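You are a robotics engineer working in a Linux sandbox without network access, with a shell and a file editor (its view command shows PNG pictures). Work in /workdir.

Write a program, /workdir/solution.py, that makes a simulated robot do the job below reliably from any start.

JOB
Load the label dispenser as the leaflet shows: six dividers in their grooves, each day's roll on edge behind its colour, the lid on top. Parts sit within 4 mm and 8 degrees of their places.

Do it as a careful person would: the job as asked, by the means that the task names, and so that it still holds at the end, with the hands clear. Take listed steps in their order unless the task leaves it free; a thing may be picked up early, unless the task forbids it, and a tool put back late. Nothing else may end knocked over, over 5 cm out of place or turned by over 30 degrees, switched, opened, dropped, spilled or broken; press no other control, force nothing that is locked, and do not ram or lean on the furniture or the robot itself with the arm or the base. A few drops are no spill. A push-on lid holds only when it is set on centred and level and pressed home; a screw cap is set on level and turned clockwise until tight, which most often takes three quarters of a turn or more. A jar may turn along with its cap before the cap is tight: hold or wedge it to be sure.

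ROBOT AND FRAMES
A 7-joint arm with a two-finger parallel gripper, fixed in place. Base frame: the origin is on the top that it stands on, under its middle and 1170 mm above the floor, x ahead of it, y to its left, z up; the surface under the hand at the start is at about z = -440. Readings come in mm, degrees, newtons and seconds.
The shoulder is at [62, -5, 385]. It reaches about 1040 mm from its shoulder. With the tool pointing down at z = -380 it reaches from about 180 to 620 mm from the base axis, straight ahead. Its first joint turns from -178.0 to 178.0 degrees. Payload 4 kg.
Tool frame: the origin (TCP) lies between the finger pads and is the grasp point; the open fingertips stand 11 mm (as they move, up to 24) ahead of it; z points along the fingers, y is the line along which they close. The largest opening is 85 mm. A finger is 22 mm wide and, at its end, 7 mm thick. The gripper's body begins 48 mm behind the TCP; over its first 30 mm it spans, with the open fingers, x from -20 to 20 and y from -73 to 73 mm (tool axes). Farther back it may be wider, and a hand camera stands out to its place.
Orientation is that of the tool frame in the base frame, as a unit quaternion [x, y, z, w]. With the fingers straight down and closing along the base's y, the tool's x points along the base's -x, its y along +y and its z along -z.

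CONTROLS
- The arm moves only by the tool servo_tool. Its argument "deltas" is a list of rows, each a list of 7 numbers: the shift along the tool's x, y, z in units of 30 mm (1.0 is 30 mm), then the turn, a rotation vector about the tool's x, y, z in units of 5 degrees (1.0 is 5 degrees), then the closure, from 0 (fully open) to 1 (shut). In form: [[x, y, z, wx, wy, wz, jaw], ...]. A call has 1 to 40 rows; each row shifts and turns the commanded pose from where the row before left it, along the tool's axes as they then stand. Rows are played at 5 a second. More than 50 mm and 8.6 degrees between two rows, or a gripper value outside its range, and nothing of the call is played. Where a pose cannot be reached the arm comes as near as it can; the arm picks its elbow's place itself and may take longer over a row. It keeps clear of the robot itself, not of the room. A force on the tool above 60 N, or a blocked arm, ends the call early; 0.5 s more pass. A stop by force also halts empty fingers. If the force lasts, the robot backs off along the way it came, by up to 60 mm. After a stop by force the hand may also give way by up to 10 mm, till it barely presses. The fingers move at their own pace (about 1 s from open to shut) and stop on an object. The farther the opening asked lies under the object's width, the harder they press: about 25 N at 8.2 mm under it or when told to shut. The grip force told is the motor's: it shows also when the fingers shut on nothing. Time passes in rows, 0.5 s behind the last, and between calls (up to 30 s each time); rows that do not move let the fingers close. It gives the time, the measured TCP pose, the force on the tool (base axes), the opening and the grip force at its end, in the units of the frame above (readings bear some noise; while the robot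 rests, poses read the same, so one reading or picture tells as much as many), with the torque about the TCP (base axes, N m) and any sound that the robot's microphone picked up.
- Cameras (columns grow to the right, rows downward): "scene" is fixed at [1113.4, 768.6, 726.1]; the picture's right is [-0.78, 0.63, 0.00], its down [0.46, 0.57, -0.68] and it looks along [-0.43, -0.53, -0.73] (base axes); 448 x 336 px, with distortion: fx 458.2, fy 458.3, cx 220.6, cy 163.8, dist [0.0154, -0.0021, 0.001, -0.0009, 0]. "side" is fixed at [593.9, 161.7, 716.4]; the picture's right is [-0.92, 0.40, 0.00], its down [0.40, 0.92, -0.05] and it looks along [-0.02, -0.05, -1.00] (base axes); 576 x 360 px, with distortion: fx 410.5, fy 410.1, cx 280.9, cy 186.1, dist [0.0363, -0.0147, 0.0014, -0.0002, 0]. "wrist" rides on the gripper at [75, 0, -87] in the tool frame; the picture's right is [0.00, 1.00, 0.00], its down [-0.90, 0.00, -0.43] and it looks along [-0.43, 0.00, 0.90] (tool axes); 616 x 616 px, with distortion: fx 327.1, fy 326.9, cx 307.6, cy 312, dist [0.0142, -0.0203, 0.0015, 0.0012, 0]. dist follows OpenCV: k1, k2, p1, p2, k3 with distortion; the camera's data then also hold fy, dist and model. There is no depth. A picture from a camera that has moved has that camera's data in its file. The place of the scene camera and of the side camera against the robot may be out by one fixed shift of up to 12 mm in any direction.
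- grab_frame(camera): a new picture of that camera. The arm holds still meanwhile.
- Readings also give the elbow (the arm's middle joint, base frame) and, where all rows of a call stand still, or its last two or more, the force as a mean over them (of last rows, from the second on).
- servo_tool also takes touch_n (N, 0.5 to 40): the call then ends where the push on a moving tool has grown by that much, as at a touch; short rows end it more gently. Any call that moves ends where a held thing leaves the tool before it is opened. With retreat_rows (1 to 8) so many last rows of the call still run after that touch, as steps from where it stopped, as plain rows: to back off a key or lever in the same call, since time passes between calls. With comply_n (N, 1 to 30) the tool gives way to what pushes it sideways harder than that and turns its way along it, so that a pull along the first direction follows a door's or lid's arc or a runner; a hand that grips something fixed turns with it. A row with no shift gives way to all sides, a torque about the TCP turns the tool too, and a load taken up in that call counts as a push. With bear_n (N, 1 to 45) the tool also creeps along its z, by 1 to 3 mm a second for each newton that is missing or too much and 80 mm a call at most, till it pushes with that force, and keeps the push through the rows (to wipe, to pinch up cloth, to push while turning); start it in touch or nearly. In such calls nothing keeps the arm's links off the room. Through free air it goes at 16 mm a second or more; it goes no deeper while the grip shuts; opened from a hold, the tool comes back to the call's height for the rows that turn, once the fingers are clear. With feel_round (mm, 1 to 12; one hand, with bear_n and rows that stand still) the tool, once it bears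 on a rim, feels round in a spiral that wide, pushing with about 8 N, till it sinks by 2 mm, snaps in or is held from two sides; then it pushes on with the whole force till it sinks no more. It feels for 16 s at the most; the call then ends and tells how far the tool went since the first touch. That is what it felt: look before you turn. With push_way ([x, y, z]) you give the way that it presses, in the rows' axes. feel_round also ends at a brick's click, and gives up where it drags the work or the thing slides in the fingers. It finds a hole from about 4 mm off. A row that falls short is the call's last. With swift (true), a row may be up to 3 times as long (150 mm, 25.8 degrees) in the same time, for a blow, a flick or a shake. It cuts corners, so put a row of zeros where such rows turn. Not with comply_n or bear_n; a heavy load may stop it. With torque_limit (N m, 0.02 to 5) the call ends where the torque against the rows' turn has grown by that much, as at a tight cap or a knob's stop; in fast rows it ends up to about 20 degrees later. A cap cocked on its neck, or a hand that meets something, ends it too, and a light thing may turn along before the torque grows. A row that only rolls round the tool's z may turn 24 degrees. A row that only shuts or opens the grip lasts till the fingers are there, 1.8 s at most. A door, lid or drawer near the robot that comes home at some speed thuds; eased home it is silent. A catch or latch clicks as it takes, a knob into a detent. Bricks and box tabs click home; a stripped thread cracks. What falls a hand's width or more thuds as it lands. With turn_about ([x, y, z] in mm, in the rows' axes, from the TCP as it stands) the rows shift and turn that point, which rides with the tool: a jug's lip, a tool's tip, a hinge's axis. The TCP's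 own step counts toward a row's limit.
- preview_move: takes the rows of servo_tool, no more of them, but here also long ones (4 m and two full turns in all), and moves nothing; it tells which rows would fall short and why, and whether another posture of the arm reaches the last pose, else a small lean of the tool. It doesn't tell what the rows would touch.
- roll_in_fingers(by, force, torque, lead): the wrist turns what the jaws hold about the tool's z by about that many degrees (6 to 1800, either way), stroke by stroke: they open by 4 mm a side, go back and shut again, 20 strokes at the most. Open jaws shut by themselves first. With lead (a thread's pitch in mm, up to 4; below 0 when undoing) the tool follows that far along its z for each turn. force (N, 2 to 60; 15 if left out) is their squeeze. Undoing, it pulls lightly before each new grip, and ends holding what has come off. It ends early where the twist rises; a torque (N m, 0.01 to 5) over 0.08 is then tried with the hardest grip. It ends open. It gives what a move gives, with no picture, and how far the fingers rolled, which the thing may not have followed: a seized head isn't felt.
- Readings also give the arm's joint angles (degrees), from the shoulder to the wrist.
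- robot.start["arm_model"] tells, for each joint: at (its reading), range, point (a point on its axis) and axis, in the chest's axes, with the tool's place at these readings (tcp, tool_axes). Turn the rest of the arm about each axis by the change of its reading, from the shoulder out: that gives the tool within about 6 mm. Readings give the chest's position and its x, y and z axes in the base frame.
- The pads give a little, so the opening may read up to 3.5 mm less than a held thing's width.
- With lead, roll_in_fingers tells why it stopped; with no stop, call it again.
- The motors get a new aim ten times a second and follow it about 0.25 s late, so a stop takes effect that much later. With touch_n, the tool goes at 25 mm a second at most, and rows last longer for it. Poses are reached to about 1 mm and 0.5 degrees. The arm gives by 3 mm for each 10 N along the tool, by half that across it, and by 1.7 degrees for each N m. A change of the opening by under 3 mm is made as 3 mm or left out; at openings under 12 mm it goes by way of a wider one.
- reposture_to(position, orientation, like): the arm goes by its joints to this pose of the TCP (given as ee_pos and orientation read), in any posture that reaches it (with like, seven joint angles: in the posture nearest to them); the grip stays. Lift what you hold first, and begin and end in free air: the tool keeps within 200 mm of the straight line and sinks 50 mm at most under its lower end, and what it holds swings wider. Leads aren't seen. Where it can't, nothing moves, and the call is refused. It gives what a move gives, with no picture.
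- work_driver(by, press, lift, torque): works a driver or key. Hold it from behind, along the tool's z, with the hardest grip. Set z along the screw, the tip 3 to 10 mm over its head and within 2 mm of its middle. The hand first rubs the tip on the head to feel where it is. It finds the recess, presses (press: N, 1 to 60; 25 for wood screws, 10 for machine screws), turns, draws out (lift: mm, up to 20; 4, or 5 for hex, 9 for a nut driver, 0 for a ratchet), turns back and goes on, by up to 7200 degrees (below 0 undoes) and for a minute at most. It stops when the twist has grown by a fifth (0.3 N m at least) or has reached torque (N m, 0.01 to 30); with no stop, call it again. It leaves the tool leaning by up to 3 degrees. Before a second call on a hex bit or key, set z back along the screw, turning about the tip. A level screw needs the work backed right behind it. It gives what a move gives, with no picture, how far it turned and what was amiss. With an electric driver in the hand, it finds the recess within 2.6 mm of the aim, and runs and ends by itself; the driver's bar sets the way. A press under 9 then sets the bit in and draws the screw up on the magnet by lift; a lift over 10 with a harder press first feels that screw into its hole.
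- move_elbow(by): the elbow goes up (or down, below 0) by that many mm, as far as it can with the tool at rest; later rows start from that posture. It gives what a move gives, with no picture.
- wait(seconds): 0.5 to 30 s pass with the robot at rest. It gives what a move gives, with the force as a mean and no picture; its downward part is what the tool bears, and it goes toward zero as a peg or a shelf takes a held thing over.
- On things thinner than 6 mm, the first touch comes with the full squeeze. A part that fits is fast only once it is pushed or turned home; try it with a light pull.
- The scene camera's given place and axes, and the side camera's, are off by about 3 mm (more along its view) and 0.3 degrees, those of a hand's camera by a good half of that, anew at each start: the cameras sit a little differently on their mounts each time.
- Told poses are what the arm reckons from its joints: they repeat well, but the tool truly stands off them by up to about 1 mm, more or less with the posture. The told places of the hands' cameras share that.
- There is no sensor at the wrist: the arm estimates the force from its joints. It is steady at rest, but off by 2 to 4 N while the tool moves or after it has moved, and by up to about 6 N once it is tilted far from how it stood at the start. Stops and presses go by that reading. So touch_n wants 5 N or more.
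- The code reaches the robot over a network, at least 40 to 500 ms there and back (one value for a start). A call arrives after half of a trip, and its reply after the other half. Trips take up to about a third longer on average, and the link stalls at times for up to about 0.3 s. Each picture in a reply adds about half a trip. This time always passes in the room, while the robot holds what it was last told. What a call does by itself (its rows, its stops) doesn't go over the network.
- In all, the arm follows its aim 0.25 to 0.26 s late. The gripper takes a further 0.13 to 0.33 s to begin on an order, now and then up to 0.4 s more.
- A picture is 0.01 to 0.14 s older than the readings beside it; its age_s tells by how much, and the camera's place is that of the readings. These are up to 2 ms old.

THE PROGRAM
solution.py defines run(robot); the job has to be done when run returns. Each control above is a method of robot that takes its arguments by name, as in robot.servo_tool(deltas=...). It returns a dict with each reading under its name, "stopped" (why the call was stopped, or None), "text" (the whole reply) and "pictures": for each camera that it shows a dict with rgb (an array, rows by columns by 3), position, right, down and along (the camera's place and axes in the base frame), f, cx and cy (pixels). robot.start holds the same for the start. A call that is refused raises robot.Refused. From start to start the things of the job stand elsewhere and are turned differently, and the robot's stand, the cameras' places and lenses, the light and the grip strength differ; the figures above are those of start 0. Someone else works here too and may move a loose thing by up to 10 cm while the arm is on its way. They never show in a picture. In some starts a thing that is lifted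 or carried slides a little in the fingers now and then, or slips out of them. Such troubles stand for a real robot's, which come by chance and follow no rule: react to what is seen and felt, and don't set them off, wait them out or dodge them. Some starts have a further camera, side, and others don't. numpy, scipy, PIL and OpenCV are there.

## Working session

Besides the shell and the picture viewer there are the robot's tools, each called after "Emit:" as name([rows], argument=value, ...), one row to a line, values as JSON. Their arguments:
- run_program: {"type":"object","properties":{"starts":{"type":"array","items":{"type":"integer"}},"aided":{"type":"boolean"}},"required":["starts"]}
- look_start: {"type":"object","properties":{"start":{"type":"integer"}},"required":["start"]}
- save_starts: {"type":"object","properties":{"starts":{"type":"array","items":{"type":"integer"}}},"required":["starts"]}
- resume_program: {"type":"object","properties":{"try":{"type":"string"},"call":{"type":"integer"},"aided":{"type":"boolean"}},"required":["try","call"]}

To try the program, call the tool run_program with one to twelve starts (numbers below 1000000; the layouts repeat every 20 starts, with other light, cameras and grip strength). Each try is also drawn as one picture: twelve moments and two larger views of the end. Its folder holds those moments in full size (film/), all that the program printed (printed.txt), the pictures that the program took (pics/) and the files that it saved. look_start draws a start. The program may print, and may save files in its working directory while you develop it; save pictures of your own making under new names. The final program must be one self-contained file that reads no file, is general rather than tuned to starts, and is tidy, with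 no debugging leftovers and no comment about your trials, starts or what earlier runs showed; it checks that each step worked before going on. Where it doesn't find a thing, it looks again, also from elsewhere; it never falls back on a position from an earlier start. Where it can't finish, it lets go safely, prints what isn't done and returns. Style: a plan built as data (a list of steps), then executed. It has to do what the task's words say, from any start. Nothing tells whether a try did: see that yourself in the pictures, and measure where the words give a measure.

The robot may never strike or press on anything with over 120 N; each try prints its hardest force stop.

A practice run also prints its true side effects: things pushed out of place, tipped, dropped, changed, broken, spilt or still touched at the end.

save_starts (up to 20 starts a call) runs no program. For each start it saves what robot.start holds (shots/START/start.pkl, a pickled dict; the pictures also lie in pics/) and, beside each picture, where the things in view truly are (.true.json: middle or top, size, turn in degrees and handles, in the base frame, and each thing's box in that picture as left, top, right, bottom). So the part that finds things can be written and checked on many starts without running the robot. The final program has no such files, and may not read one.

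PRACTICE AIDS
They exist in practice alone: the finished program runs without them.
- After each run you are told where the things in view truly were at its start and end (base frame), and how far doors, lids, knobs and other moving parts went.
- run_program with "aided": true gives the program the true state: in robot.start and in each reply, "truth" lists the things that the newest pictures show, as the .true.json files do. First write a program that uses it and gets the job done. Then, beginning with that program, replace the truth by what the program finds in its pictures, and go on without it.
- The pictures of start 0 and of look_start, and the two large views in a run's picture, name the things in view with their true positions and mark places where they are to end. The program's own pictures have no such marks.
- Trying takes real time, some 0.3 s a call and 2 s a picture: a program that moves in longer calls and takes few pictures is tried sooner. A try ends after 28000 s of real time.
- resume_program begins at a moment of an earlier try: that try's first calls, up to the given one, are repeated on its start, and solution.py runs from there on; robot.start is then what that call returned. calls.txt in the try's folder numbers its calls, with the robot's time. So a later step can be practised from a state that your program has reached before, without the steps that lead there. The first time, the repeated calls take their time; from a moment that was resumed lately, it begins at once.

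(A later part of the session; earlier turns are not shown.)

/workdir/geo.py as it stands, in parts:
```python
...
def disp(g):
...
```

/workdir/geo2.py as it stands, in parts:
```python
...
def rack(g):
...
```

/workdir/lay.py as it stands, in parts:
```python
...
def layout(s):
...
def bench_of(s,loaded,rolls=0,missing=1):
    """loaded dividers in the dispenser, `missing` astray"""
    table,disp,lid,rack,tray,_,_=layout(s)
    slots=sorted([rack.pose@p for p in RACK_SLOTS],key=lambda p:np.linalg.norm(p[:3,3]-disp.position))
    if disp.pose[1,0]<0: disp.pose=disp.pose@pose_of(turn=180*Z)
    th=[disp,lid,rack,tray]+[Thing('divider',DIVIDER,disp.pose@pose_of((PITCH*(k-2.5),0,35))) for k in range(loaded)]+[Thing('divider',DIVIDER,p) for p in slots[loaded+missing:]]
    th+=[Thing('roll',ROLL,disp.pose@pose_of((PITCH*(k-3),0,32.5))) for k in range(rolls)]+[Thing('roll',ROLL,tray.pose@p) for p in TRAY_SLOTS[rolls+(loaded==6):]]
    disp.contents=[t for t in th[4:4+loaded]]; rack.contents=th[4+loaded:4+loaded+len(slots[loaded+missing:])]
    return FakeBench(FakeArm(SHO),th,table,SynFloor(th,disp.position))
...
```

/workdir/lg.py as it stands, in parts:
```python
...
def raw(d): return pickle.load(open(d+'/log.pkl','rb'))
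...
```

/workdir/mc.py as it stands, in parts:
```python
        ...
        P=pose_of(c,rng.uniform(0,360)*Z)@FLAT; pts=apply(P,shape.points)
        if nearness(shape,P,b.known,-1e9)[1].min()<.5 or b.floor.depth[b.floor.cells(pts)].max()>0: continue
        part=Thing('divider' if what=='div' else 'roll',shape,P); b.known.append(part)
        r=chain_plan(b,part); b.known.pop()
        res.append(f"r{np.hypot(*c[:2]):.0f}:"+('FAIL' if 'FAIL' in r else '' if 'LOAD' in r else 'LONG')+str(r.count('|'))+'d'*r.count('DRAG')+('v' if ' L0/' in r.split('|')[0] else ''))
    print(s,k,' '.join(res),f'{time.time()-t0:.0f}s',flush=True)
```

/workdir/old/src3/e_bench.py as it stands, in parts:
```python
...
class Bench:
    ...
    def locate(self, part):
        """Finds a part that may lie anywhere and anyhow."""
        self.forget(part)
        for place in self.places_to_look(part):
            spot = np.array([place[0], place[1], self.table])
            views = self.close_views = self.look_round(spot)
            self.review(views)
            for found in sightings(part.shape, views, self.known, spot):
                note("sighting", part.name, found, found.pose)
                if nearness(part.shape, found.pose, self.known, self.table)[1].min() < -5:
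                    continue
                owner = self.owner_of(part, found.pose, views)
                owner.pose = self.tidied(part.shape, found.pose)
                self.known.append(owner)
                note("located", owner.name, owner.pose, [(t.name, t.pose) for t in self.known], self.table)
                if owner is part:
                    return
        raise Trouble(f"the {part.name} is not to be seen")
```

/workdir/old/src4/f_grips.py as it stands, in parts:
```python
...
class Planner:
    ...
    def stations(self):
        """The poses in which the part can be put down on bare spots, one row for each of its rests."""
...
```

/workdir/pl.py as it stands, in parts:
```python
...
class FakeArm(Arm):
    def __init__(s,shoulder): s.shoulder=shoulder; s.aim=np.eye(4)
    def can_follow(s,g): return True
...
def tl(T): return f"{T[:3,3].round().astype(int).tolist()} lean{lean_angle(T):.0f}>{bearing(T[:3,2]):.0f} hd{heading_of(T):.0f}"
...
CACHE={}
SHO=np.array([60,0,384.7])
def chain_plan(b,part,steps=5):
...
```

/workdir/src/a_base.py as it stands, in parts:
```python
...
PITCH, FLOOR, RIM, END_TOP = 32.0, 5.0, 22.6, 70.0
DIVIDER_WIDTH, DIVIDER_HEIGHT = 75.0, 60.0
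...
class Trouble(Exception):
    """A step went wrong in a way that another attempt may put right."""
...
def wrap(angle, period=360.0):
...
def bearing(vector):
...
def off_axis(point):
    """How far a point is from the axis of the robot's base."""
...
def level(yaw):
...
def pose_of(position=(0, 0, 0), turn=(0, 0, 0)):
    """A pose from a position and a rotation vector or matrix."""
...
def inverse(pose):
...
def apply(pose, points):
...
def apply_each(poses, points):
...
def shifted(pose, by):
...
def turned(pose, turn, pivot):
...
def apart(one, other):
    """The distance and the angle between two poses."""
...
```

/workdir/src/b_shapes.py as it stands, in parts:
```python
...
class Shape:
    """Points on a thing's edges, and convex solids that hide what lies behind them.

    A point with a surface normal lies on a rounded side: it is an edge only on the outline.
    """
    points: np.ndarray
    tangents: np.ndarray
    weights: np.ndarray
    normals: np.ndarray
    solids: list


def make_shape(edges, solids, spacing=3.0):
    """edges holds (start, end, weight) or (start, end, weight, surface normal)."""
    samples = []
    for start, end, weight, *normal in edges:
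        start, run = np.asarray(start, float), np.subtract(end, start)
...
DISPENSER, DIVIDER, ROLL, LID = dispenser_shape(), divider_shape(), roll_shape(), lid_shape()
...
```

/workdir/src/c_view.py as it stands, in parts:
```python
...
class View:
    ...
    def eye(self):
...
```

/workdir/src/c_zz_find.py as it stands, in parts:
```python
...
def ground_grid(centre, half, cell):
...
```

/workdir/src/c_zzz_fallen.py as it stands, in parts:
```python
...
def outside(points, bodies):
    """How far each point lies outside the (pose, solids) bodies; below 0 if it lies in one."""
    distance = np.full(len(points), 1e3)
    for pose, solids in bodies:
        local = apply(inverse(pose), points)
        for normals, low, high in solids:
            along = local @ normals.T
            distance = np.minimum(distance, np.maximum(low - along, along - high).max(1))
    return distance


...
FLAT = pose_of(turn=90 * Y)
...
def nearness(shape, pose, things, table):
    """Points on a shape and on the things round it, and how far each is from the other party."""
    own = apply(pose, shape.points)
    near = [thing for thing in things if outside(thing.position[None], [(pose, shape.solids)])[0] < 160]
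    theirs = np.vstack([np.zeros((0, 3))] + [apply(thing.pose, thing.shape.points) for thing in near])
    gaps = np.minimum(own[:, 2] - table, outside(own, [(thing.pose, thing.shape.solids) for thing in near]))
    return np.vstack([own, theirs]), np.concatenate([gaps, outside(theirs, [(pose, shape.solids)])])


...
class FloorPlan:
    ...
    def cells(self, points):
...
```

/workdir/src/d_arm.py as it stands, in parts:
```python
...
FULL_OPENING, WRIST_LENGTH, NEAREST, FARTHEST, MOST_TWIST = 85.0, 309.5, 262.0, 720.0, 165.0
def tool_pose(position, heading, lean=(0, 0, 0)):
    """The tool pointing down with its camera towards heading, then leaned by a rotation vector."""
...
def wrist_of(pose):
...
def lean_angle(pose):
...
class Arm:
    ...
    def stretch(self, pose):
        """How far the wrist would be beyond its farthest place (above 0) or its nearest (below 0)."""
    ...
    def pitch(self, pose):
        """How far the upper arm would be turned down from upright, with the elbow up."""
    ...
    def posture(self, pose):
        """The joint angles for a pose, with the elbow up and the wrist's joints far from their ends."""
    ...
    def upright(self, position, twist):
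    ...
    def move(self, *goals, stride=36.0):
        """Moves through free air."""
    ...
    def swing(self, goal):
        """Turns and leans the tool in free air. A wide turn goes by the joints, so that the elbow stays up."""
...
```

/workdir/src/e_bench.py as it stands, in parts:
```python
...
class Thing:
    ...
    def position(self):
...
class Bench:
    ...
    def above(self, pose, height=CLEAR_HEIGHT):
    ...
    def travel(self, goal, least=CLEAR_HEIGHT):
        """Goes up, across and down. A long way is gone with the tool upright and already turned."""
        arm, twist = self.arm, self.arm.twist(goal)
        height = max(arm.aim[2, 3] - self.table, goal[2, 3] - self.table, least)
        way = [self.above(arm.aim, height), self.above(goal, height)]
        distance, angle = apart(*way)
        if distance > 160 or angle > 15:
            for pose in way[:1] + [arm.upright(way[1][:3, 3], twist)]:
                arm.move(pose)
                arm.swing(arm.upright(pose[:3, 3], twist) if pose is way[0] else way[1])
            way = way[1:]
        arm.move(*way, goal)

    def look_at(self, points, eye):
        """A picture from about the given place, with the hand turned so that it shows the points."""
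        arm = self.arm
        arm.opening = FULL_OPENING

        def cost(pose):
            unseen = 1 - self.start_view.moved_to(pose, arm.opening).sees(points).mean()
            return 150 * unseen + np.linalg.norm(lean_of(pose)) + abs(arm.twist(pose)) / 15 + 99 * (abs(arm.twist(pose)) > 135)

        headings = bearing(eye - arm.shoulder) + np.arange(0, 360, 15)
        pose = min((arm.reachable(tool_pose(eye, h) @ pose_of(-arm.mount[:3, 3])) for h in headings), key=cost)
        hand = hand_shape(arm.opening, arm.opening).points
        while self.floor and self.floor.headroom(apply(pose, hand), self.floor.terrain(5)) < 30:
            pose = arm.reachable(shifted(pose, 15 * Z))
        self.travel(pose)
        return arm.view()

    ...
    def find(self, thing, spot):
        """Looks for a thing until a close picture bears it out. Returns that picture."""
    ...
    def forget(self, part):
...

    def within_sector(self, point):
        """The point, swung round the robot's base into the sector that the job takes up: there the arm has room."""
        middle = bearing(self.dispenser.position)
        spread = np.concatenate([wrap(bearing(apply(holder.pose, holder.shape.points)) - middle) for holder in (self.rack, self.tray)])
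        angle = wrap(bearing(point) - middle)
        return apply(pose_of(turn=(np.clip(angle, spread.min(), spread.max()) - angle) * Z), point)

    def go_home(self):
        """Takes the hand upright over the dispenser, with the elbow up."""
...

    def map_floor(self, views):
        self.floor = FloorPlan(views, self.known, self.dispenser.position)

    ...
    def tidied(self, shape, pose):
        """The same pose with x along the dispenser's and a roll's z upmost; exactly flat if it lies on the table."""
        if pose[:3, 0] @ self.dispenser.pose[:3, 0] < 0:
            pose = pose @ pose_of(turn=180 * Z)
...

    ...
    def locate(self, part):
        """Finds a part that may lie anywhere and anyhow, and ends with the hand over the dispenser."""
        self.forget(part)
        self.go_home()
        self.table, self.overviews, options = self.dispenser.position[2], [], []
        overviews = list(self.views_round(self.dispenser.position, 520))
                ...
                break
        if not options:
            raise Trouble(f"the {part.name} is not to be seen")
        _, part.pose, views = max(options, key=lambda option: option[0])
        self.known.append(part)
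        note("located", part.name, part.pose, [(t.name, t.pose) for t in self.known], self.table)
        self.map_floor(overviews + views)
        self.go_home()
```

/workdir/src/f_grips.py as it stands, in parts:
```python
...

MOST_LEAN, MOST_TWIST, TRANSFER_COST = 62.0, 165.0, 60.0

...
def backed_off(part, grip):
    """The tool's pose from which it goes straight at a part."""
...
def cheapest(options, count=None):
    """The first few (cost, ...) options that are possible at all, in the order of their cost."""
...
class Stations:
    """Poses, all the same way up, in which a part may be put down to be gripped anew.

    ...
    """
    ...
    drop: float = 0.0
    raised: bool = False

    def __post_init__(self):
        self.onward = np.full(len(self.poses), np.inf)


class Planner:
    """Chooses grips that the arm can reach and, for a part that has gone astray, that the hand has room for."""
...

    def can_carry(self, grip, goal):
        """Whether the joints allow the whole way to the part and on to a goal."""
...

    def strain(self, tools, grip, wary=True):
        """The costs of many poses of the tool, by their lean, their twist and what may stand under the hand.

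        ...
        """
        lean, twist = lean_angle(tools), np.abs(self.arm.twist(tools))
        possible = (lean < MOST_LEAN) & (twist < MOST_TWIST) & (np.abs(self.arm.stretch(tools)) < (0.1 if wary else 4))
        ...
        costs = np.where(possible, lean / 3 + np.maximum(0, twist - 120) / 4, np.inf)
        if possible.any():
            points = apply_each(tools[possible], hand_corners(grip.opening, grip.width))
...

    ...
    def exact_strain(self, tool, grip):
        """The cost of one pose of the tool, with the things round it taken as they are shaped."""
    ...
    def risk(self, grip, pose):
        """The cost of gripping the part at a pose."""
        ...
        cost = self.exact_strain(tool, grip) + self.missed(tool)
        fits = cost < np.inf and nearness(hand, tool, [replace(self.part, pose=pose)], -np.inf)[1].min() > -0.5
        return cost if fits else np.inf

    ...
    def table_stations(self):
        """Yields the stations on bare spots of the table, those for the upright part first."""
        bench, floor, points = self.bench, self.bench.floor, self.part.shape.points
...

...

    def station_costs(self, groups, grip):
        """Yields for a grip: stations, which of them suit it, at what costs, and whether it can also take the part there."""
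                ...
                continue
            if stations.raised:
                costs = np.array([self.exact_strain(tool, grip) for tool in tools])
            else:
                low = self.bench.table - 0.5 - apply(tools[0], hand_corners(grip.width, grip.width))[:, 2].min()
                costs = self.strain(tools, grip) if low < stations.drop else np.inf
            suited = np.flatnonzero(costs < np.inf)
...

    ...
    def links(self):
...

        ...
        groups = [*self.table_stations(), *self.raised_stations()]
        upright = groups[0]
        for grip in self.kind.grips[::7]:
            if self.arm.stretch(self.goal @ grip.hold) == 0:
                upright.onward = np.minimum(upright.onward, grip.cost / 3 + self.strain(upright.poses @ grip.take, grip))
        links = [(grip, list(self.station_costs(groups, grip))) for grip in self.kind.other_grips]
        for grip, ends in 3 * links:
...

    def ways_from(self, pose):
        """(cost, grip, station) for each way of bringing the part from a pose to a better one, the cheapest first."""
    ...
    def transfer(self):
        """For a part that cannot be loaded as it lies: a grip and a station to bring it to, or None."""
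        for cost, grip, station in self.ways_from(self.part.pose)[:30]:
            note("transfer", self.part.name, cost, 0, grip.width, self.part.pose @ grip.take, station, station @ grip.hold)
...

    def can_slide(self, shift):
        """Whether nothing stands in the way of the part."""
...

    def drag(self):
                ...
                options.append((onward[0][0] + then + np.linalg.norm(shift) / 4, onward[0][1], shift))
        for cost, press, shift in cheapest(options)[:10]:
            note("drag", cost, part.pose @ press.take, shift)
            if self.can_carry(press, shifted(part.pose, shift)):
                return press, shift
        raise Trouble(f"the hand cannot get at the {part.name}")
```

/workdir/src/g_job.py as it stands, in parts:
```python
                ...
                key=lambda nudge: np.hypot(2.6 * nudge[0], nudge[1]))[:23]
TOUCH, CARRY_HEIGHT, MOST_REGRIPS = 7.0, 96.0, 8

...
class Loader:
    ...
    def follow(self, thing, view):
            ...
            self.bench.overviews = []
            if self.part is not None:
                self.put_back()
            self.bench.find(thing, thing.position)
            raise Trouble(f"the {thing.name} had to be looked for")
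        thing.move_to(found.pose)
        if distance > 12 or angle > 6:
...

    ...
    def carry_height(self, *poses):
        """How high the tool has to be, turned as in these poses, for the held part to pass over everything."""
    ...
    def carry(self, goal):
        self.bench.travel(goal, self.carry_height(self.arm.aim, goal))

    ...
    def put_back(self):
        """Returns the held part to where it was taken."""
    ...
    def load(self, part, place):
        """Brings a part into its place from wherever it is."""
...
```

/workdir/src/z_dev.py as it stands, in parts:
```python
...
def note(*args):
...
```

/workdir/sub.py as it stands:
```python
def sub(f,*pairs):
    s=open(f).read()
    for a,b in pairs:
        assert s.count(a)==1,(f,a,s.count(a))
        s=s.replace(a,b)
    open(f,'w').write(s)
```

```bash
cd /workdir; python - <<'P'
from sub import sub
def between(f,a,b,new):
    s=open(f).read(); i=s.index(a); j=s.index(b,i); open(f,'w').write(s[:i]+new+s[j:])
between('src/e_bench.py','        arm, twist = self.arm, self.arm.twist(goal)','    def look_at','''        arm, twist = self.arm, self.arm.twist(goal)
        height = max(arm.aim[2, 3] - self.table, goal[2, 3] - self.table, least)
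        up, over = self.above(arm.aim, height), self.above(goal, height)
        distance, angle = apart(up, over)
        if distance < 160 and angle < 15:
            return arm.move(up, over, goal)
        arm.move(up)
        arm.swing(arm.upright(up[:3, 3], twist))
        arm.move(arm.upright(over[:3, 3], twist))
        arm.swing(over)
        arm.move(over, goal)

''')
between('src/e_bench.py','    def within_sector','    def map_floor','''    def beyond_sector(self, points):
        """By how many degrees points lie to the left of the sector that the job takes up. Within it the arm has room."""
        holders = np.vstack([apply(holder.pose, holder.shape.points[::12]) for holder in (self.rack, self.tray)])
        middle = bearing(self.dispenser.position - self.arm.shoulder)
        angles, sector = (wrap(bearing(where - self.arm.shoulder) - middle) for where in (points, holders))
        return angles - np.clip(angles, sector.min(), sector.max())

    def look_round(self, spot):
        outwards, patch = bearing(spot - self.arm.shoulder), ground_grid(spot, 80, 20).reshape(-1, 3)
        eyes = [spot + 400 * Z + 60 * level(outwards), *(spot + 290 * Z + 140 * level(outwards + turn) for turn in (90, 0, -90))]
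        return [self.look_at(patch, turned(pose_of(eye), -self.beyond_sector(eye) * Z, self.arm.shoulder)[:3, 3]) for eye in eyes]

''')
sub('src/e_bench.py',
('''anyhow, and ends with the hand over the dispenser."""
        self.forget(part)
        self.go_home()
''','''anyhow."""
        self.forget(part)
'''),
('''        self.map_floor(overviews + views)
        self.go_home()''','''        self.map_floor(overviews + views)'''))
f='src/f_grips.py'
sub(f,('MOST_LEAN, MOST_TWIST, TRANSFER_COST = 62.0, 165.0, 60.0','MOST_LEAN, TRANSFER_COST = 62.0, 60.0'))
between(f,'    def can_carry','    def strain','')
between(f,'        lean, twist = lean_angle(tools)','        if possible.any()','''        lean, twist, wrists = lean_angle(tools), np.abs(self.arm.twist(tools)), wrist_of(tools)
        beyond = np.abs(self.bench.beyond_sector(wrists))
        possible = (lean < MOST_LEAN) & (self.arm.spare(tools) > (9 if wary else 5))
        possible &= (beyond < 8) & (off_axis(wrists) > self.inner - 130)
        costs = np.where(possible, lean / 3 + np.maximum(0, twist - 120) / 4 + 5 * beyond, np.inf)
''')
between(f,'        fits = cost < np.inf and','    def station_costs','''        part = replace(self.part, pose=pose)
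        fits = cost < np.inf and nearness(hand, tool, [part], -np.inf)[1].min() > -0.5
        return cost if fits and self.arm.spare(backed_off(part, grip)) > 0 else np.inf

    def loading_grip(self):
        """A grip with which the part can go straight to its place, or None."""
        pose, grips = self.part.pose, [grip for grip in self.kind.grips if self.part.astray or not grip.shifts]
        tools = np.array([[pose @ grip.take, self.goal @ grip.hold] for grip in grips])
        spare, twist = self.arm.spare(tools), np.abs(self.arm.twist(tools)).max(1)
        costs = [grip.cost for grip in grips] + 12 * np.maximum(0, 10 - spare).sum(1) + twist / 10 + np.maximum(0, twist - 120)
        options = cheapest(zip(np.where(spare.min(1) > 0, costs, np.inf), grips))
        if self.part.astray:
            options = cheapest(((cost + 2 * self.risk(grip, pose), grip) for cost, grip in options), 60)
        return options[0][1] if options else None

    def resting_poses(self):
        """Yields each way of putting the part down on the plane z = 0, and how far it may drop into that."""
        for turn, drop in self.kind.rests:
            yield shifted(turn, -apply(turn, self.part.shape.points)[:, 2].min() * Z), drop

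    def table_stations(self):
        """Yields the stations on bare spots of the table, those for the upright part first."""
        floor = self.bench.floor
        room = floor.room(self.others)
        spots = floor.grid[::3, ::3][room[::3, ::3] > 18]
        spots = spots[(self.bench.beyond_sector(spots) == 0) & (off_axis(spots) > self.inner - 20)
                      & (np.linalg.norm(spots - self.arm.shoulder, axis=1) < FARTHEST + WRIST_LENGTH + 20)]
        places = [pose_of(spot, yaw * Z) for spot in spots[::len(spots) // 120 + 1] for yaw in range(0, 360, 15)]
        for rest, drop in self.resting_poses():
            poses = np.reshape(places, (-1, 4, 4)) @ rest
            margin = room[floor.cells(apply_each(poses, self.part.shape.points[::6]))].min(1)
            yield Stations(poses[margin > 8], np.maximum(0, 30 - margin[margin > 8]), drop, upright=rest[2, 2] > 0.9)

    def raised_stations(self):
        """Yields the stations of a divider across the tops of two standing ones. Up there the hand can lean farther."""
        rows = [[thing.pose for thing in holder.contents if thing.shape is DIVIDER] for holder in (self.bench.rack, self.bench.dispenser)]
        tops = [shifted(one, (other[:3, 3] - one[:3, 3]) / 2 + DIVIDER_HEIGHT / 2 * Z)
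                for row in rows for one, other in itertools.combinations(row, 2) if apart(one, other)[0] < 40]
        for rest, drop in self.resting_poses() if tops and self.part.shape is DIVIDER else ():
            foot = apply(rest, DIVIDER.points)
            foot = foot[foot[:, 2] < 0.5]
            yaws = [yaw for yaw in range(0, 360, 30) if min((foot @ level(-yaw)).max(), (foot @ level(180 - yaw)).max()) > 20.5]
            poses = np.array([top @ pose_of(turn=yaw * Z) @ rest for top in tops for yaw in yaws])
            yield Stations(poses, np.full(len(poses), 10.0 if drop else 20.0), raised=True, upright=rest[2, 2] > 0.9)

''')
sub(f,('''    raised: bool = False
''','''    raised: bool = False
    upright: bool = False
'''),
('''            if stations.raised:
                costs = np.array([self.exact_strain(tool, grip) for tool in tools])
''','''            if stations.raised:
                costs = self.strain(tools, grip, False) + np.where(self.arm.spare(tools) > 9, 0, np.inf)
                for k in np.flatnonzero(costs < np.inf):
                    costs[k] = self.exact_strain(tools[k], grip)
'''),
('''        upright = groups[0]
        for grip in self.kind.grips[::7]:
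            if self.arm.stretch(self.goal @ grip.hold) == 0:
                upright.onward = np.minimum(upright.onward, grip.cost / 3 + self.strain(upright.poses @ grip.take, grip))
''','''        for grip, stations in itertools.product(self.kind.grips[::7], (stations for stations in groups if stations.upright)):
            if self.arm.spare(self.goal @ grip.hold) > 9:
                stations.onward = np.minimum(stations.onward, grip.cost / 3 + self.strain(stations.poses @ grip.take, grip))
'''),
('table, those for the upright part first."""','table."""'))
between(f,'        for cost, grip, station in self.ways_from(self.part.pose)','    def can_slide','''        for cost, grip, station in self.ways_from(self.part.pose):
            note("transfer", self.part.name, cost, 0, grip.width, self.part.pose @ grip.take, station, station @ grip.hold)
            return grip, station
        return None

''')
sub(f,('''        for cost, press, shift in cheapest(options)[:10]:
            note("drag", cost, part.pose @ press.take, shift)
            if self.can_carry(press, shifted(part.pose, shift)):
                return press, shift
        raise Trouble(f"the hand cannot get at the {part.name}")''','''        if not options:
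            raise Trouble(f"the hand cannot get at the {part.name}")
        note("drag", cheapest(options)[0][0], part.pose @ cheapest(options)[0][1].take, cheapest(options)[0][2])
        return cheapest(options)[0][1:]'''))
sub('src/g_job.py',
('''        if self.part is not None:
            tool = bench.dispenser.pose @ place @ inverse(self.held)
            if not self.arm.can_follow([bench.above(tool), tool]):
                self.put_back()
''','''        if self.part is not None and self.arm.spare(bench.dispenser.pose @ place @ inverse(self.held)) < 0:
            self.put_back()
'''),
('self.bench.find(thing, thing.position)','self.bench.find(thing, self.bench.dispenser.position)'),
('self.carry_height(self.arm.aim, goal))','self.carry_height(self.arm.aim, goal, tool_pose(0, 0)))'),
('7.0, 96.0, 8','7.0, 96.0, 4'))
sub('pl.py',('s.shoulder=shoulder; s.aim=np.eye(4)','s.shoulder=shoulder; s.aim=np.eye(4); s.upper_arm,s.forearm,s.most_pitch=420.75,314.4,126.'))
P
sed -i 's/tool_pose(0, 0)))/tool_pose(0 * X, 0)))/' src/g_job.py
./build.sh dev; cat > nm.py <<'P'
from lay import *
for s in range(20):
    b=bench_of(s,0,missing=0); out=[]
    for k,p in list(enumerate(b.rack.contents))+[(k,t) for k,t in enumerate([t for t in b.known if t.shape is ROLL])]+[(0,b.lid)]:
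        goal=b.dispenser.pose@(pose_of((PITCH*(k-2.5),0,35)) if p.shape is DIVIDER else pose_of((PITCH*(k-3),0,32.5)) if p.shape is ROLL else pose_of(60*Z))
        g=Planner(b.arm,b,p,goal).loading_grip()
        if g is None: out.append('NONE'); continue
        T=np.array([p.pose@g.take,goal@g.hold]); out.append(f'{lean_angle(T[0]):.0f}/{b.arm.spare(T).min():.0f}/{b.arm.pitch(T).max():.0f}')
    print(s,' '.join(out))
P
OMP_NUM_THREADS=1 python nm.py
```

```text
2084 solution.py
0 0/10/115 0/10/116 0/10/117 3/10/117 3/10/119 6/10/119 16/10/121 10/10/121 2/10/119 4/10/119 6/10/120 10/10/120 14/10/121 0/10/112
1 NONE NONE 8/0/45 3/10/45 3/10/44 3/10/45 10/10/52 8/10/50 4/10/56 0/10/54 0/10/51 0/10/59 0/10/56 0/10/49
2 6/10/118 6/10/117 6/10/117 6/10/117 6/10/117 6/10/117 10/10/120 6/10/120 4/10/121 6/10/120 6/10/120 6/10/121 8/10/121 0/10/112
3 3/10/117 0/10/118 0/10/117 0/10/116 0/10/116 0/10/117 20/10/122 14/10/121 2/10/121 0/10/120 0/10/119 0/10/119 0/10/118 0/10/112
4 6/10/117 3/10/118 3/10/118 6/10/117 9/10/119 18/10/120 12/10/121 10/10/120 6/10/121 6/10/120 6/10/120 6/10/121 8/10/120 0/10/113
5 0/10/116 0/10/116 3/10/117 9/10/119 21/10/121 20/10/121 14/10/122 12/10/120 0/10/120 0/10/120 0/10/121 2/10/119 2/10/120 0/10/112
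6 0/10/118 0/10/117 3/10/117 9/10/119 24/10/122 20/10/120 18/10/122 14/10/121 2/10/120 2/10/121 4/10/120 4/10/120 6/10/120 0/10/112
7 0/10/49 0/10/50 0/10/52 0/10/54 6/10/55 9/10/56 18/10/52 20/10/53 0/10/48 4/10/49 8/10/49 6/10/49 10/10/50 0/10/49
8 6/10/117 3/10/118 6/10/117 12/10/118 24/10/122 28/10/123 22/10/123 14/10/121 6/10/120 6/10/120 6/10/120 6/10/120 6/10/120 0/10/112
9 0/10/117 0/10/118 0/10/118 3/10/116 3/10/118 6/10/117 16/10/122 10/10/121 0/10/121 0/10/120 2/10/120 4/10/120 8/10/120 0/10/112
10 0/10/47 0/10/49 0/10/51 0/10/54 6/10/56 12/10/60 16/10/51 16/10/51 0/10/48 0/10/49 3/10/49 8/10/49 12/10/50 0/10/52
11 0/10/46 0/10/47 0/10/49 0/10/51 3/10/53 6/10/55 18/10/52 18/10/52 0/10/48 2/10/49 2/10/49 2/10/49 6/10/49 0/10/52
12 0/10/47 0/10/49 0/10/51 0/10/53 6/10/55 9/10/58 24/10/54 27/10/56 6/10/49 9/10/49 13/10/50 6/10/49 3/10/49 0/10/50
13 3/10/116 3/10/116 3/10/116 6/10/117 12/10/118 18/10/120 24/10/124 20/10/122 6/10/120 4/10/120 4/10/121 6/10/120 8/10/120 0/10/112
14 0/10/115 0/10/115 0/10/117 6/10/119 13/10/119 17/10/119 18/10/122 12/10/121 2/10/120 0/10/119 0/10/119 0/10/120 2/10/119 0/10/112
15 0/10/116 0/10/115 0/10/115 0/10/116 3/10/117 9/10/118 27/10/124 20/10/123 6/10/121 2/10/121 0/10/120 0/10/119 0/10/119 0/10/112
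16 3/10/117 3/10/117 3/10/118 3/10/119 6/10/117 6/10/119 8/10/121 4/10/121 0/10/121 2/10/120 4/10/119 6/10/120 8/10/120 0/10/112
17 0/10/113 0/10/114 0/10/117 3/10/118 9/10/119 21/10/121 16/10/121 8/10/121 2/10/119 0/10/117 0/10/117 0/10/117 0/10/118 0/10/112
18 0/10/119 3/10/116 3/10/117 3/10/119 6/10/118 9/10/118 10/10/121 6/10/121 4/10/121 6/10/120 8/10/121 10/10/121 14/10/121 0/10/112
19 0/10/47 0/10/48 0/10/49 3/10/50 9/10/52 15/10/53 20/10/53 22/10/53 2/10/49 5/10/49 9/10/49 12/10/50 11/10/51 0/10/49
```

```bash
cd /workdir; python - <<'P'
from lay import *
print(layout(1)[-2:])
b=bench_of(1,0,missing=0)
print([t.position.round().tolist() for t in b.rack.contents], b.dispenser.position)
for f in glob.glob('shots/1/pics/*.true.json'):
    print(f,[(t['name'][:8],t['centre']) for t in json.load(open(f))['things'] if 'divider' in t['name']])
from lg import raw
L=raw('runs/007_start1')
for e in L:
    if e[0]=='note' and e[2][0]=='gripped':
        p=[x for x in L if x[0]=='servo_tool' and x[1]==e[1]][0]; T=pose_of(p[3]['ee_pos'],Rotation.from_quat(p[3]['orientation']).as_matrix())
        print(tl(T),p[3]['joint angles'],b.arm.stretch(T).round(),b.arm.twist(T).round())
P
```

```text
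(6, 7)
[[186.0, -219.0, 36.0], [154.0, -226.0, 36.0], [122.0, -233.0, 36.0], [89.0, -240.0, 36.0], [57.0, -247.0, 36.0], [25.0, -254.0, 36.0]] [327. -36.   0.]
shots/1/pics/000_wrist.true.json [('divider', [186.0, -219.0, 36.0]), ('divider', [154.0, -226.0, 36.0]), ('divider', [122.0, -233.0, 36.0]), ('divider', [89.0, -240.0, 36.0]), ('divider', [57.0, -247.0, 36.0]), ('divider', [25.0, -254.0, 36.0])]
shots/1/pics/000_side.true.json [('divider', [186.0, -219.0, 36.0]), ('divider', [154.0, -226.0, 36.0]), ('divider', [122.0, -233.0, 36.0]), ('divider', [89.0, -240.0, 36.0]), ('divider', [57.0, -247.0, 36.0]), ('divider', [25.0, -254.0, 36.0])]
shots/1/pics/000_scene.true.json [('divider', [186.0, -219.0, 36.0]), ('divider', [154.0, -226.0, 36.0]), ('divider', [122.0, -233.0, 36.0]), ('divider', [89.0, -240.0, 36.0]), ('divider', [57.0, -247.0, 36.0]), ('divider', [25.0, -254.0, 36.0])]
[187, -223, 63] lean9>106 hd-78 [-59.5, 44.9, 4.5, 134.1, -27.1, 10.9, 12.2] 0.0 -17.0
[154, -228, 62] lean6>107 hd-78 [-67.5, 44.7, 1.4, 138.3, -26.0, 3.5, 16.3] 0.0 -11.0
[120, -236, 63] lean6>103 hd-78 [-74.9, 44.6, 1.2, 139.3, -23.5, 2.0, 21.4] 0.0 -2.0
[88, -243, 62] lean5>105 hd-78 [-81.3, 44.6, 1.8, 139.6, -21.9, 1.3, 26.6] 0.0 5.0
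[56, -248, 62] lean3>106 hd-78 [-90.6, 44.6, -0.4, 141.5, -18.7, -3.6, 31.3] 0.0 13.0
[23, -256, 63] lean3>112 hd-78 [-96.3, 44.4, 0.9, 140.0, -16.9, -2.2, 35.7] 0.0 20.0
[495, 47, 43] lean10>138 hd47 [-8.4, 55.6, -14.9, 100.0, 9.6, 33.3, 37.8] 0.0 41.0
[571, 131, 43] lean8>136 hd47 [1.7, 60.7, -15.3, 83.1, 9.9, 42.5, 29.8] 0.0 33.0
[578, 9, 43] lean4>134 hd47 [-8.8, 58.7, -13.5, 87.7, 14.1, 38.1, 37.3] 0.0 46.0
[486, 170, 43] lean0>114 hd47 [16.3, 53.1, -7.8, 103.9, 15.2, 24.1, 12.1] 0.0 25.0
[532, 90, 43] lean0>-48 hd47 [4.6, 54.4, -9.5, 99.5, 17.5, 27.4, 21.6] 0.0 37.0
[616, 51, 44] lean0>114 hd47 [-1.7, 60.4, -12.1, 81.7, 16.5, 39.6, 30.0] 0.0 42.0
[449, 129, 42] lean0>177 hd47 [13.4, 50.7, -6.6, 113.4, 17.5, 17.1, 12.8] 0.0 29.0
[395, -147, 42] lean0>-67 hd45 [-27.6, 49.1, -5.3, 122.1, 24.7, 9.8, 45.0] 0.0 69.0
[344, -190, 41] lean0>23 hd46 [-36.5, 48.6, -3.4, 126.6, 27.6, 5.4, 52.6] 0.0 79.0
[343, -191, 42] lean0>158 hd45 [-35.9, 48.5, -2.3, 126.5, 19.0, 5.5, 60.5] 0.0 79.0
[346, -190, 41] lean0>56 hd45 [-36.8, 48.6, -3.4, 126.3, 23.1, 5.5, 56.5] 0.0 79.0
```

```bash
cd /workdir; python - <<'P'
from sub import sub
sub('lay.py',('''    slots=sorted(''','''    if disp.pose[1,0]<0: disp.pose=disp.pose@pose_of(turn=180*Z)
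    for h in (rack,tray,lid):
        if h.pose[:3,0]@disp.pose[:3,0]<0: h.pose=h.pose@pose_of(turn=180*Z)
    slots=sorted('''))
P
OMP_NUM_THREADS=1 python nm.py | grep -e '^1 ' -e NONE -e '^7' -e '^1[0129]' ; (OMP_NUM_THREADS=1 timeout 500 python mc.py 1 0,3,5,8 > v/m1.txt 2>&1 & OMP_NUM_THREADS=1 timeout 500 python mc.py 2 6,14,17,7 > v/m2.txt 2>&1; wait; cat v/m1.txt v/m2.txt)
```

```text
1 9/10/45 6/10/45 6/10/45 6/10/45 3/10/44 3/10/45 10/10/60 8/10/62 4/10/52 0/10/54 0/10/57 0/10/50 0/10/52 0/10/49
7 0/10/49 0/10/50 0/10/52 0/10/54 6/10/58 9/10/62 0/10/48 0/10/48 4/10/49 4/10/49 2/10/49 20/10/53 18/10/52 0/10/49
10 0/10/47 0/10/49 0/10/51 0/10/54 6/10/57 12/10/60 0/10/49 0/10/48 0/10/48 0/10/49 2/10/49 16/10/51 16/10/51 0/10/51
11 0/10/46 0/10/47 0/10/49 0/10/51 3/10/53 6/10/56 0/10/48 0/10/48 2/10/49 2/10/49 0/10/49 18/10/52 18/10/52 0/10/52
12 0/10/47 0/10/49 0/10/51 0/10/53 6/10/56 9/10/60 0/10/48 0/10/48 10/10/50 10/10/49 6/10/49 27/10/56 24/10/54 0/10/50
19 0/10/47 0/10/48 0/10/49 3/10/52 9/10/56 15/10/61 0/10/48 0/10/48 6/10/49 6/10/49 6/10/49 22/10/53 20/10/53 0/10/49
0 2 r680:4d r600:2 r710:FAIL0 r707:LONG4ddddd 210s
3 3 r692:LONG4ddddd r682:3d r674:FAIL3ddd r720:FAIL0 248s
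6 5 r651:3d r627:4d r646:FAIL1d r605:3d 396s
```

```bash
cd /workdir; cat > m2.py <<'P'
from lay import *
import sys
s,k=int(sys.argv[1]),int(sys.argv[2]); b=bench_of(s,k); CACHE['on']=1
for a in sys.argv[3:]:
    x,y,z,yaw=map(float,a.split(','))
    part=Thing('divider',DIVIDER,pose_of((x,y,b.table+z),yaw*Z)@FLAT); b.known.append(part)
    if 'l' not in CACHE:
        t=time.time(); p=Planner(b.arm,b,part,b.dispenser.pose@pose_of((PITCH*(k-2.5),0,35)))
        import cProfile,pstats
        pr=cProfile.Profile(); pr.enable(); CACHE['l']=p.links; pr.disable(); print('links',time.time()-t,sum(bool(w) for g,w in p.links))
        pstats.Stats(pr).sort_stats('cumtime').print_stats(8)
    print(a,chain_plan(b,part),flush=True); b.known.pop()
P
(OMP_NUM_THREADS=1 timeout 500 python m2.py 5 0 590,200,1.5,0 590,200,1.5,30 590,200,1.5,60 440,270,1.5,20  > v/m1.txt 2>&1 & OMP_NUM_THREADS=1 timeout 500 python m2.py 3 3 600,230,1.5,0 610,190,1.5,45 430,300,1.5,10 > v/m2.txt 2>&1; wait; grep -v '^$' v/m1.txt | cut -c1-330; grep -v '^$' v/m2.txt | tail -3| cut -c1-330)
```

```text
links 119.33526825904846 1368
         43698987 function calls in 119.329 seconds
   Ordered by: cumulative time
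   List reduced from 183 to 8 due to restriction <8>
   ncalls  tottime  percall  cumtime  percall filename:lineno(function)
        1    0.036    0.036  119.327  119.327 src/f_grips.py:246(links)
     4092    0.227    0.000  118.507    0.029 src/f_grips.py:229(station_costs)
    16306    0.084    0.000  115.412    0.007 src/f_grips.py:168(exact_strain)
    31612    0.051    0.000  111.612    0.004 src/f_grips.py:164(gap)
    31612    0.698    0.000  111.493    0.004 src/c_zzz_fallen.py:126(nearness)
   569017   49.156    0.000  108.966    0.000 src/c_zzz_fallen.py:9(outside)
  9397022    2.428    0.000   51.542    0.000 {method 'max' of 'numpy.ndarray' objects}
590,200,1.5,0 FAIL 3s
590,200,1.5,30 FAIL 3s
590,200,1.5,60 FAIL 4s
440,270,1.5,20 c313 w75 L0/0 [530, 287, -372] n[-0.0, -0.0, -1.0] up0.0 | c131 w75 L45/45 [530, 287, -344] n[-1.0, -0.2, 0.0] up1.0 | LOAD 2s
600,230,1.5,0 FAIL 5s
610,190,1.5,45 FAIL 3s
430,300,1.5,10 c269 w75 L0/0 [469, 359, -372] n[-0.0, -0.0, -1.0] up0.0 | c74 w75 L45/45 [620, -12, -345] n[-0.7, -0.8, 0.0] up1.0 | LOAD 2s
```

```bash
cd /workdir; python - <<'P'
from sub import sub
sub('src/c_zzz_fallen.py',
('''        local = apply(inverse(pose), points)
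        for normals, low, high in solids:
            along = local @ normals.T
            distance = np.minimum(distance, np.maximum(low - along, along - high).max(1))
''','''        local = pose[:3, :3].T @ (points - pose[:3, 3]).T
        for normals, low, high in solids:
            along = normals @ local
            distance = np.minimum(distance, np.maximum(low[:, None] - along, along - high[:, None]).max(0))
'''),
('''    near = [thing for thing in things if outside(thing.position[None], [(pose, shape.solids)])[0] < 160]
    theirs = np.vstack([np.zeros((0, 3))] + [apply(thing.pose, thing.shape.points) for thing in near])
    gaps = np.minimum(own[:, 2] - table, outside(own, [(thing.pose, thing.shape.solids) for thing in near]))
    return''','''    distances = cdist([thing.position for thing in things], own[::5]).min(1)
    near = [thing for thing, distance in zip(things, distances) if distance < thing.shape.radius + 25]
    theirs = np.vstack([np.zeros((0, 3))] + [apply(thing.pose, thing.shape.points) for thing in near])
    theirs = theirs[theirs[:, 2] > own[:, 2].min() - 8]
    own = own[own[:, 2] < theirs[:, 2].max(initial=own[:, 2].min()) + 8]
    gaps = np.minimum(own[:, 2] - table, outside(own, [(thing.pose, thing.shape.solids) for thing in near]))
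    return'''))
sub('src/a_base.py',('''    solids: list

''','''    solids: list

    @functools.cached_property
    def radius(self):
        return np.linalg.norm(self.points, axis=1).max()

'''))
s=open('mc.py').read().replace('''        res.append(''','''        if len(sys.argv)>4: print('   ',c[:2].round(),f'rho{np.hypot(c[0]-60,c[1]):.0f}',f'yaw{wrap(bearing(P[:3,1])-bearing(c-SHO),90):.0f}',r[:300])
        res.append(''').replace("r{np.hypot(*c[:2]):.0f}","r{np.hypot(c[0]-60,c[1]):.0f}").replace("if nearness(","if np.hypot(c[0]-60,c[1])>615 or nearness(")
open('mc.py','w').write(s)
P
(OMP_NUM_THREADS=1 timeout 550 python mc.py 1 0,3,5 div v > v/m1.txt 2>&1 & OMP_NUM_THREADS=1 timeout 550 python mc.py 2 6,14,7 div v > v/m2.txt 2>&1; wait; cat v/m1.txt v/m2.txt)
```

```text
Traceback (most recent call last):
  File "/workdir/mc.py", line 10, in <module>
    if nearness(shape,P,b.known,-1e9)[1].min()<.5 or b.floor.depth[b.floor.cells(pts)].max()>0: continue
       ~~~~~~~~^^^^^^^^^^^^^^^^^^^^^^
  File "src/c_zzz_fallen.py", line 130, in nearness
    near = [thing for thing, distance in zip(things, distances) if distance < thing.shape.radius + 25]
                                                                              ^^^^^^^^^^^^^^^^^^
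AttributeError: 'Shape' object has no attribute 'radius'
Traceback (most recent call last):
  File "/workdir/mc.py", line 10, in <module>
    if nearness(shape,P,b.known,-1e9)[1].min()<.5 or b.floor.depth[b.floor.cells(pts)].max()>0: continue
       ~~~~~~~~^^^^^^^^^^^^^^^^^^^^^^
  File "src/c_zzz_fallen.py", line 130, in nearness
    near = [thing for thing, distance in zip(things, distances) if distance < thing.shape.radius + 25]
                                                                              ^^^^^^^^^^^^^^^^^^
AttributeError: 'Shape' object has no attribute 'radius'Traceback (most recent call last):
  File "<stdin>", line 22, in <module>
  File "/workdir/sub.py", line 4, in sub
    assert s.count(a)==1,(f,a,s.count(a))
           ^^^^^^^^^^^^^
AssertionError: ('src/a_base.py', '    solids: list\n\n', 0)
```

```bash
cd /workdir; python - <<'P'
from sub import sub
sub('src/b_shapes.py',('''    solids: list

''','''    solids: list

    @functools.cached_property
    def radius(self):
        return np.linalg.norm(self.points, axis=1).max()

'''))
s=open('mc.py').read().replace('''        res.append(''','''        if len(sys.argv)>4: print('   ',c[:2].round(),f'rho{np.hypot(c[0]-60,c[1]):.0f}',f'yaw{wrap(bearing(P[:3,1])-bearing(c-SHO),90):.0f}',r[:300])
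        res.append(''').replace("r{np.hypot(*c[:2]):.0f}","r{np.hypot(c[0]-60,c[1]):.0f}").replace("if nearness(","if np.hypot(c[0]-60,c[1])>615 or nearness(")
open('mc.py','w').write(s)
P
(OMP_NUM_THREADS=1 timeout 550 python mc.py 1 0,3,5 div v > v/m1.txt 2>&1 & OMP_NUM_THREADS=1 timeout 550 python mc.py 2 6,14,7 div v > v/m2.txt 2>&1; wait; cat v/m1.txt v/m2.txt)
```

```text
    [548. 245.] rho546 yaw19 c223 w60 L15/15 [466, 333, -372] n[-0.0, -0.0, -1.0] up0.0 | c97 w75 L45/45 [595, -6, -345] n[-0.7, 0.7, 0.0] up1.0 | LOAD 16s
    [547. 305.] rho575 yaw-34 c239 w75 L15/15 [471, 366, -372] n[-0.0, -0.0, -1.0] up0.0 | c88 w75 L45/45 [595, -6, -345] n[-0.7, 0.7, 0.0] up1.0 | LOAD 1s
    [569. 233.] rho560 yaw5 c280 w60 L30/30 [595, -6, -374] n[-0.0, -0.0, -1.0] up0.0 | c100 w75 L45/45 [595, -6, -345] n[-0.7, 0.7, 0.0] up1.0 | LOAD 1s
    [552. 279.] rho566 yaw39 c248 w60 L15/15 [595, -6, -374] n[-0.0, 0.0, -1.0] up0.0 | c123 w75 L45/45 [595, -6, -345] n[0.7, -0.7, 0.0] up1.0 | LOAD 1s
0 2 r546:2 r575:2 r560:2 r566:2 19s
    [600. 283.] rho609 yaw-18 DRAG c326 [  3. -18.] [575, 274, -411] lean10>28 hd135 | c309 w75 L30/30 [609, 19, -374] n[0.0, -0.0, -1.0] up0.0 | c174 w60 L0/0 [469, 359, -372] n[0.0, 0.0, 1.0] up0.0 | c74 w75 L45/45 [620, -12, -345] n[-0.7, -0.8, 0.0] up1.0 | LOAD 19s
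    [629. 220.] rho610 yaw-1 DRAG c227 [-20.  35.] [609, 197, -411] lean10>20 hd90 | c204 w75 L30/30 [469, 359, -372] n[-0.0, -0.0, -1.0] up0.0 | c74 w75 L45/45 [620, -12, -345] n[-0.7, -0.8, 0.0] up1.0 | LOAD 7s
    [644. 187.] rho613 yaw-25 DRAG c1640 [-14.  12.] [613, 199, -411] lean11>20 hd90 | DRAG c1626 [-18.   0.] [600, 211, -411] lean9>21 hd90 | FAIL 7s
    [577. 331.] rho614 yaw-5 DRAG c243 [  9. -16.] [569, 301, -411] lean12>31 hd135 | c224 w60 L30/30 [609, 19, -374] n[-0.0, 0.0, -1.0] up0.0 | c77 w75 L45/45 [609, 19, -345] n[0.7, 0.8, 0.0] up1.0 | LOAD 3s
3 3 r609:4d r610:3d r613:FAIL2dd r614:3d 36s
    [436. 252.] rho453 yaw-38 c255 w75 L0/0 [601, -8, -374] n[-0.0, 0.0, -1.0] up0.0 | c68 w75 L45/45 [601, -8, -345] n[0.8, 0.6, 0.0] up1.0 | LOAD 11s
    [625. 232.] rho611 yaw15 DRAG c1630 [-17.  -6.] [590, 235, -411] lean9>24 hd90 | FAIL 6s
    [449. 390.] rho551 yaw-44 c228 w60 L15/15 [548, 351, -372] n[-0.0, -0.0, -1.0] up0.0 | c67 w75 L45/45 [601, -8, -345] n[-0.8, -0.6, 0.0] up1.0 | LOAD 1s
    [455. 357.] rho532 yaw20 c198 w75 L15/15 [601, -8, -374] n[-0.0, 0.0, -1.0] up0.0 | c68 w75 L45/45 [601, -8, -345] n[0.8, 0.6, 0.0] up1.0 | LOAD 1s
5 2 r453:2v r611:FAIL1d r551:2 r532:2 18s
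    [610. 228.] rho595 yaw43 DRAG c231 [-40.   0.] [581, 209, -411] lean5>22 hd90 | c218 w75 L15/15 [610, 33, -374] n[-0.0, -0.0, -1.0] up0.0 | c97 w75 L45/45 [611, 1, -345] n[-0.8, -0.5, 0.0] up1.0 | LOAD 25s
    [577. 244.] rho572 yaw-37 DRAG c397 [ -3. -18.] [561, 218, -411] lean2>24 hd135 | c382 w75 L30/30 [610, 33, -374] n[0.0, -0.0, -1.0] up0.0 | c196 w60 L0/0 [610, 33, -374] n[0.0, 0.0, 1.0] up0.0 | c97 w75 L45/45 [611, 1, -345] n[-0.8, -0.5, 0.0] up1.0 | LOAD 3s
    [601. 238.] rho591 yaw20 DRAG c1611 [-14. -12.] [567, 238, -411] lean5>25 hd90 | FAIL 4s
    [565. 215.] rho549 yaw4 DRAG c376 [-17.  -6.] [544, 195, -411] lean0>-135 hd-45 | c362 w60 L30/30 [610, 33, -374] n[-0.0, -0.0, -1.0] up0.0 | c97 w75 L45/45 [611, 1, -345] n[-0.8, -0.5, 0.0] up1.0 | LOAD 2s
6 5 r595:3d r572:4d r591:FAIL1d r549:3d 35s
    [593. 263.] rho595 yaw42 DRAG c1610 [-20. -35.] [562, 250, -411] lean5>26 hd90 | DRAG c1604 [-3. 18.] [544, 216, -411] lean0>-0 hd90 | DRAG c1595 [ -9. -16.] [541, 234, -411] lean0>45 hd135 | DRAG c1604 [ 9. 16.] [532, 218, -411] lean0>45 hd135 | DRAG c1595 [ -9. -16.] [541, 234, -411] lean0>45 hd135 24s
    [583. 235.] rho574 yaw29 DRAG c1608 [-9. 16.] [556, 226, -411] lean2>25 hd90 | DRAG c1602 [ -3. -18.] [547, 242, -411] lean2>26 hd90 | FAIL 4s
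    [584. 258.] rho584 yaw-27 DRAG c1604 [-20. -35.] [560, 254, -411] lean5>27 hd90 | FAIL 4s
    [585. 255.] rho583 yaw25 DRAG c1608 [ -9. -16.] [557, 247, -411] lean4>26 hd90 | FAIL 4s
14 1 r595:LONG4ddddd r574:FAIL2dd r584:FAIL1d r583:FAIL1d 36s
    [ 162. -340.] rho356 yaw40 c108 w75 L30/60 [416, -597, 30] n[0.3, -1.0, 0.0] up1.0 | LOAD 46s
    [ 392. -476.] rho580 yaw-22 c158 w75 L15/15 [398, -453, 2] n[-0.0, -0.0, -1.0] up0.0 | c69 w75 L30/60 [416, -597, 30] n[-0.9, 0.5, 0.0] up1.0 | LOAD 1s
    [ 129. -455.] rho460 yaw43 c160 w60 L15/15 [398, -453, 2] n[-0.0, -0.0, -1.0] up0.0 | c69 w75 L30/60 [416, -597, 30] n[-0.9, 0.5, 0.0] up1.0 | LOAD 1s
    [ 146. -434.] rho443 yaw42 c158 w75 L15/15 [434, -489, 2] n[-0.0, -0.0, -1.0] up0.0 | c69 w75 L30/60 [416, -597, 30] n[-0.9, 0.5, 0.0] up1.0 | LOAD 1s
7 4 r356:1 r580:2 r460:2 r443:2 48s
```

```bash
cd /workdir; cat > sw.py <<'P'
from lay import *
a=FakeArm(SHO)
def fk(j):
    T=pose_of(SHO,j[0]*Z)@pose_of(turn=j[1]*Y)@pose_of(420.75*Z,-j[2]*Z)@pose_of(turn=j[3]*Y)@pose_of(314.4*Z,-j[4]*Z)@pose_of(turn=j[5]*Y)@pose_of(309.5*Z,-j[6]*Z)@pose_of(turn=180*Z)
    return T
for name,P in (('disp',np.array([600,30,-275.])),('rack',np.array([550,370,-275.])),('cdisp',np.array([253,-215,165.])),('crack',np.array([160,-480,165.]))):
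  for lean in (15,30,45,60):
    R=[]
    for way in range(0,360,30):
        for tw in (-150,-90,0,90,150):
            out=bearing(P-SHO); B=tool_pose(P,out+tw,lean*level(out+way-90))
            if a.spare(B)<9: continue
            A=a.upright(P,tw); ja,jb=np.array(a.posture(A)),np.array(a.posture(B))
            T=np.array([fk(ja+(jb-ja)*s) for s in np.linspace(0,1,21)])
            assert apart(T[0],A)[0]<1 and apart(T[-1],B)[0]<1
            R.append((P[2]-T[:,2,3].min(),np.linalg.norm(T[:,:2,3]-P[:2],axis=1).max(),lean_angle(T).max()))
    R=np.array(R); print(name,lean,len(R),'sink med/max',np.median(R[:,0]).round(),R[:,0].max().round(),'aside',np.median(R[:,1]).round(),R[:,1].max().round())
P
python sw.py
```

```text
disp 15 60 sink med/max 4.0 8.0 aside 7.0 137.0
disp 30 35 sink med/max 13.0 20.0 aside 39.0 175.0
disp 45 25 sink med/max 35.0 39.0 aside 64.0 139.0
disp 60 25 sink med/max 54.0 58.0 aside 84.0 166.0
rack 15 35 sink med/max 3.0 7.0 aside 9.0 177.0
rack 30 25 sink med/max 8.0 22.0 aside 88.0 171.0
rack 45 25 sink med/max 33.0 42.0 aside 92.0 188.0
rack 60 15 sink med/max 50.0 61.0 aside 109.0 147.0
cdisp 15 45 sink med/max 2.0 3.0 aside 7.0 124.0
cdisp 30 35 sink med/max 8.0 10.0 aside 16.0 192.0
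cdisp 45 45 sink med/max 16.0 36.0 aside 23.0 230.0
cdisp 60 45 sink med/max 24.0 65.0 aside 29.0 265.0
crack 15 60 sink med/max 2.0 3.0 aside 4.0 10.0
crack 30 60 sink med/max 9.0 16.0 aside 12.0 236.0
crack 45 60 sink med/max 19.0 44.0 aside 23.0 256.0
crack 60 40 sink med/max 31.0 73.0 aside 82.0 352.0
```

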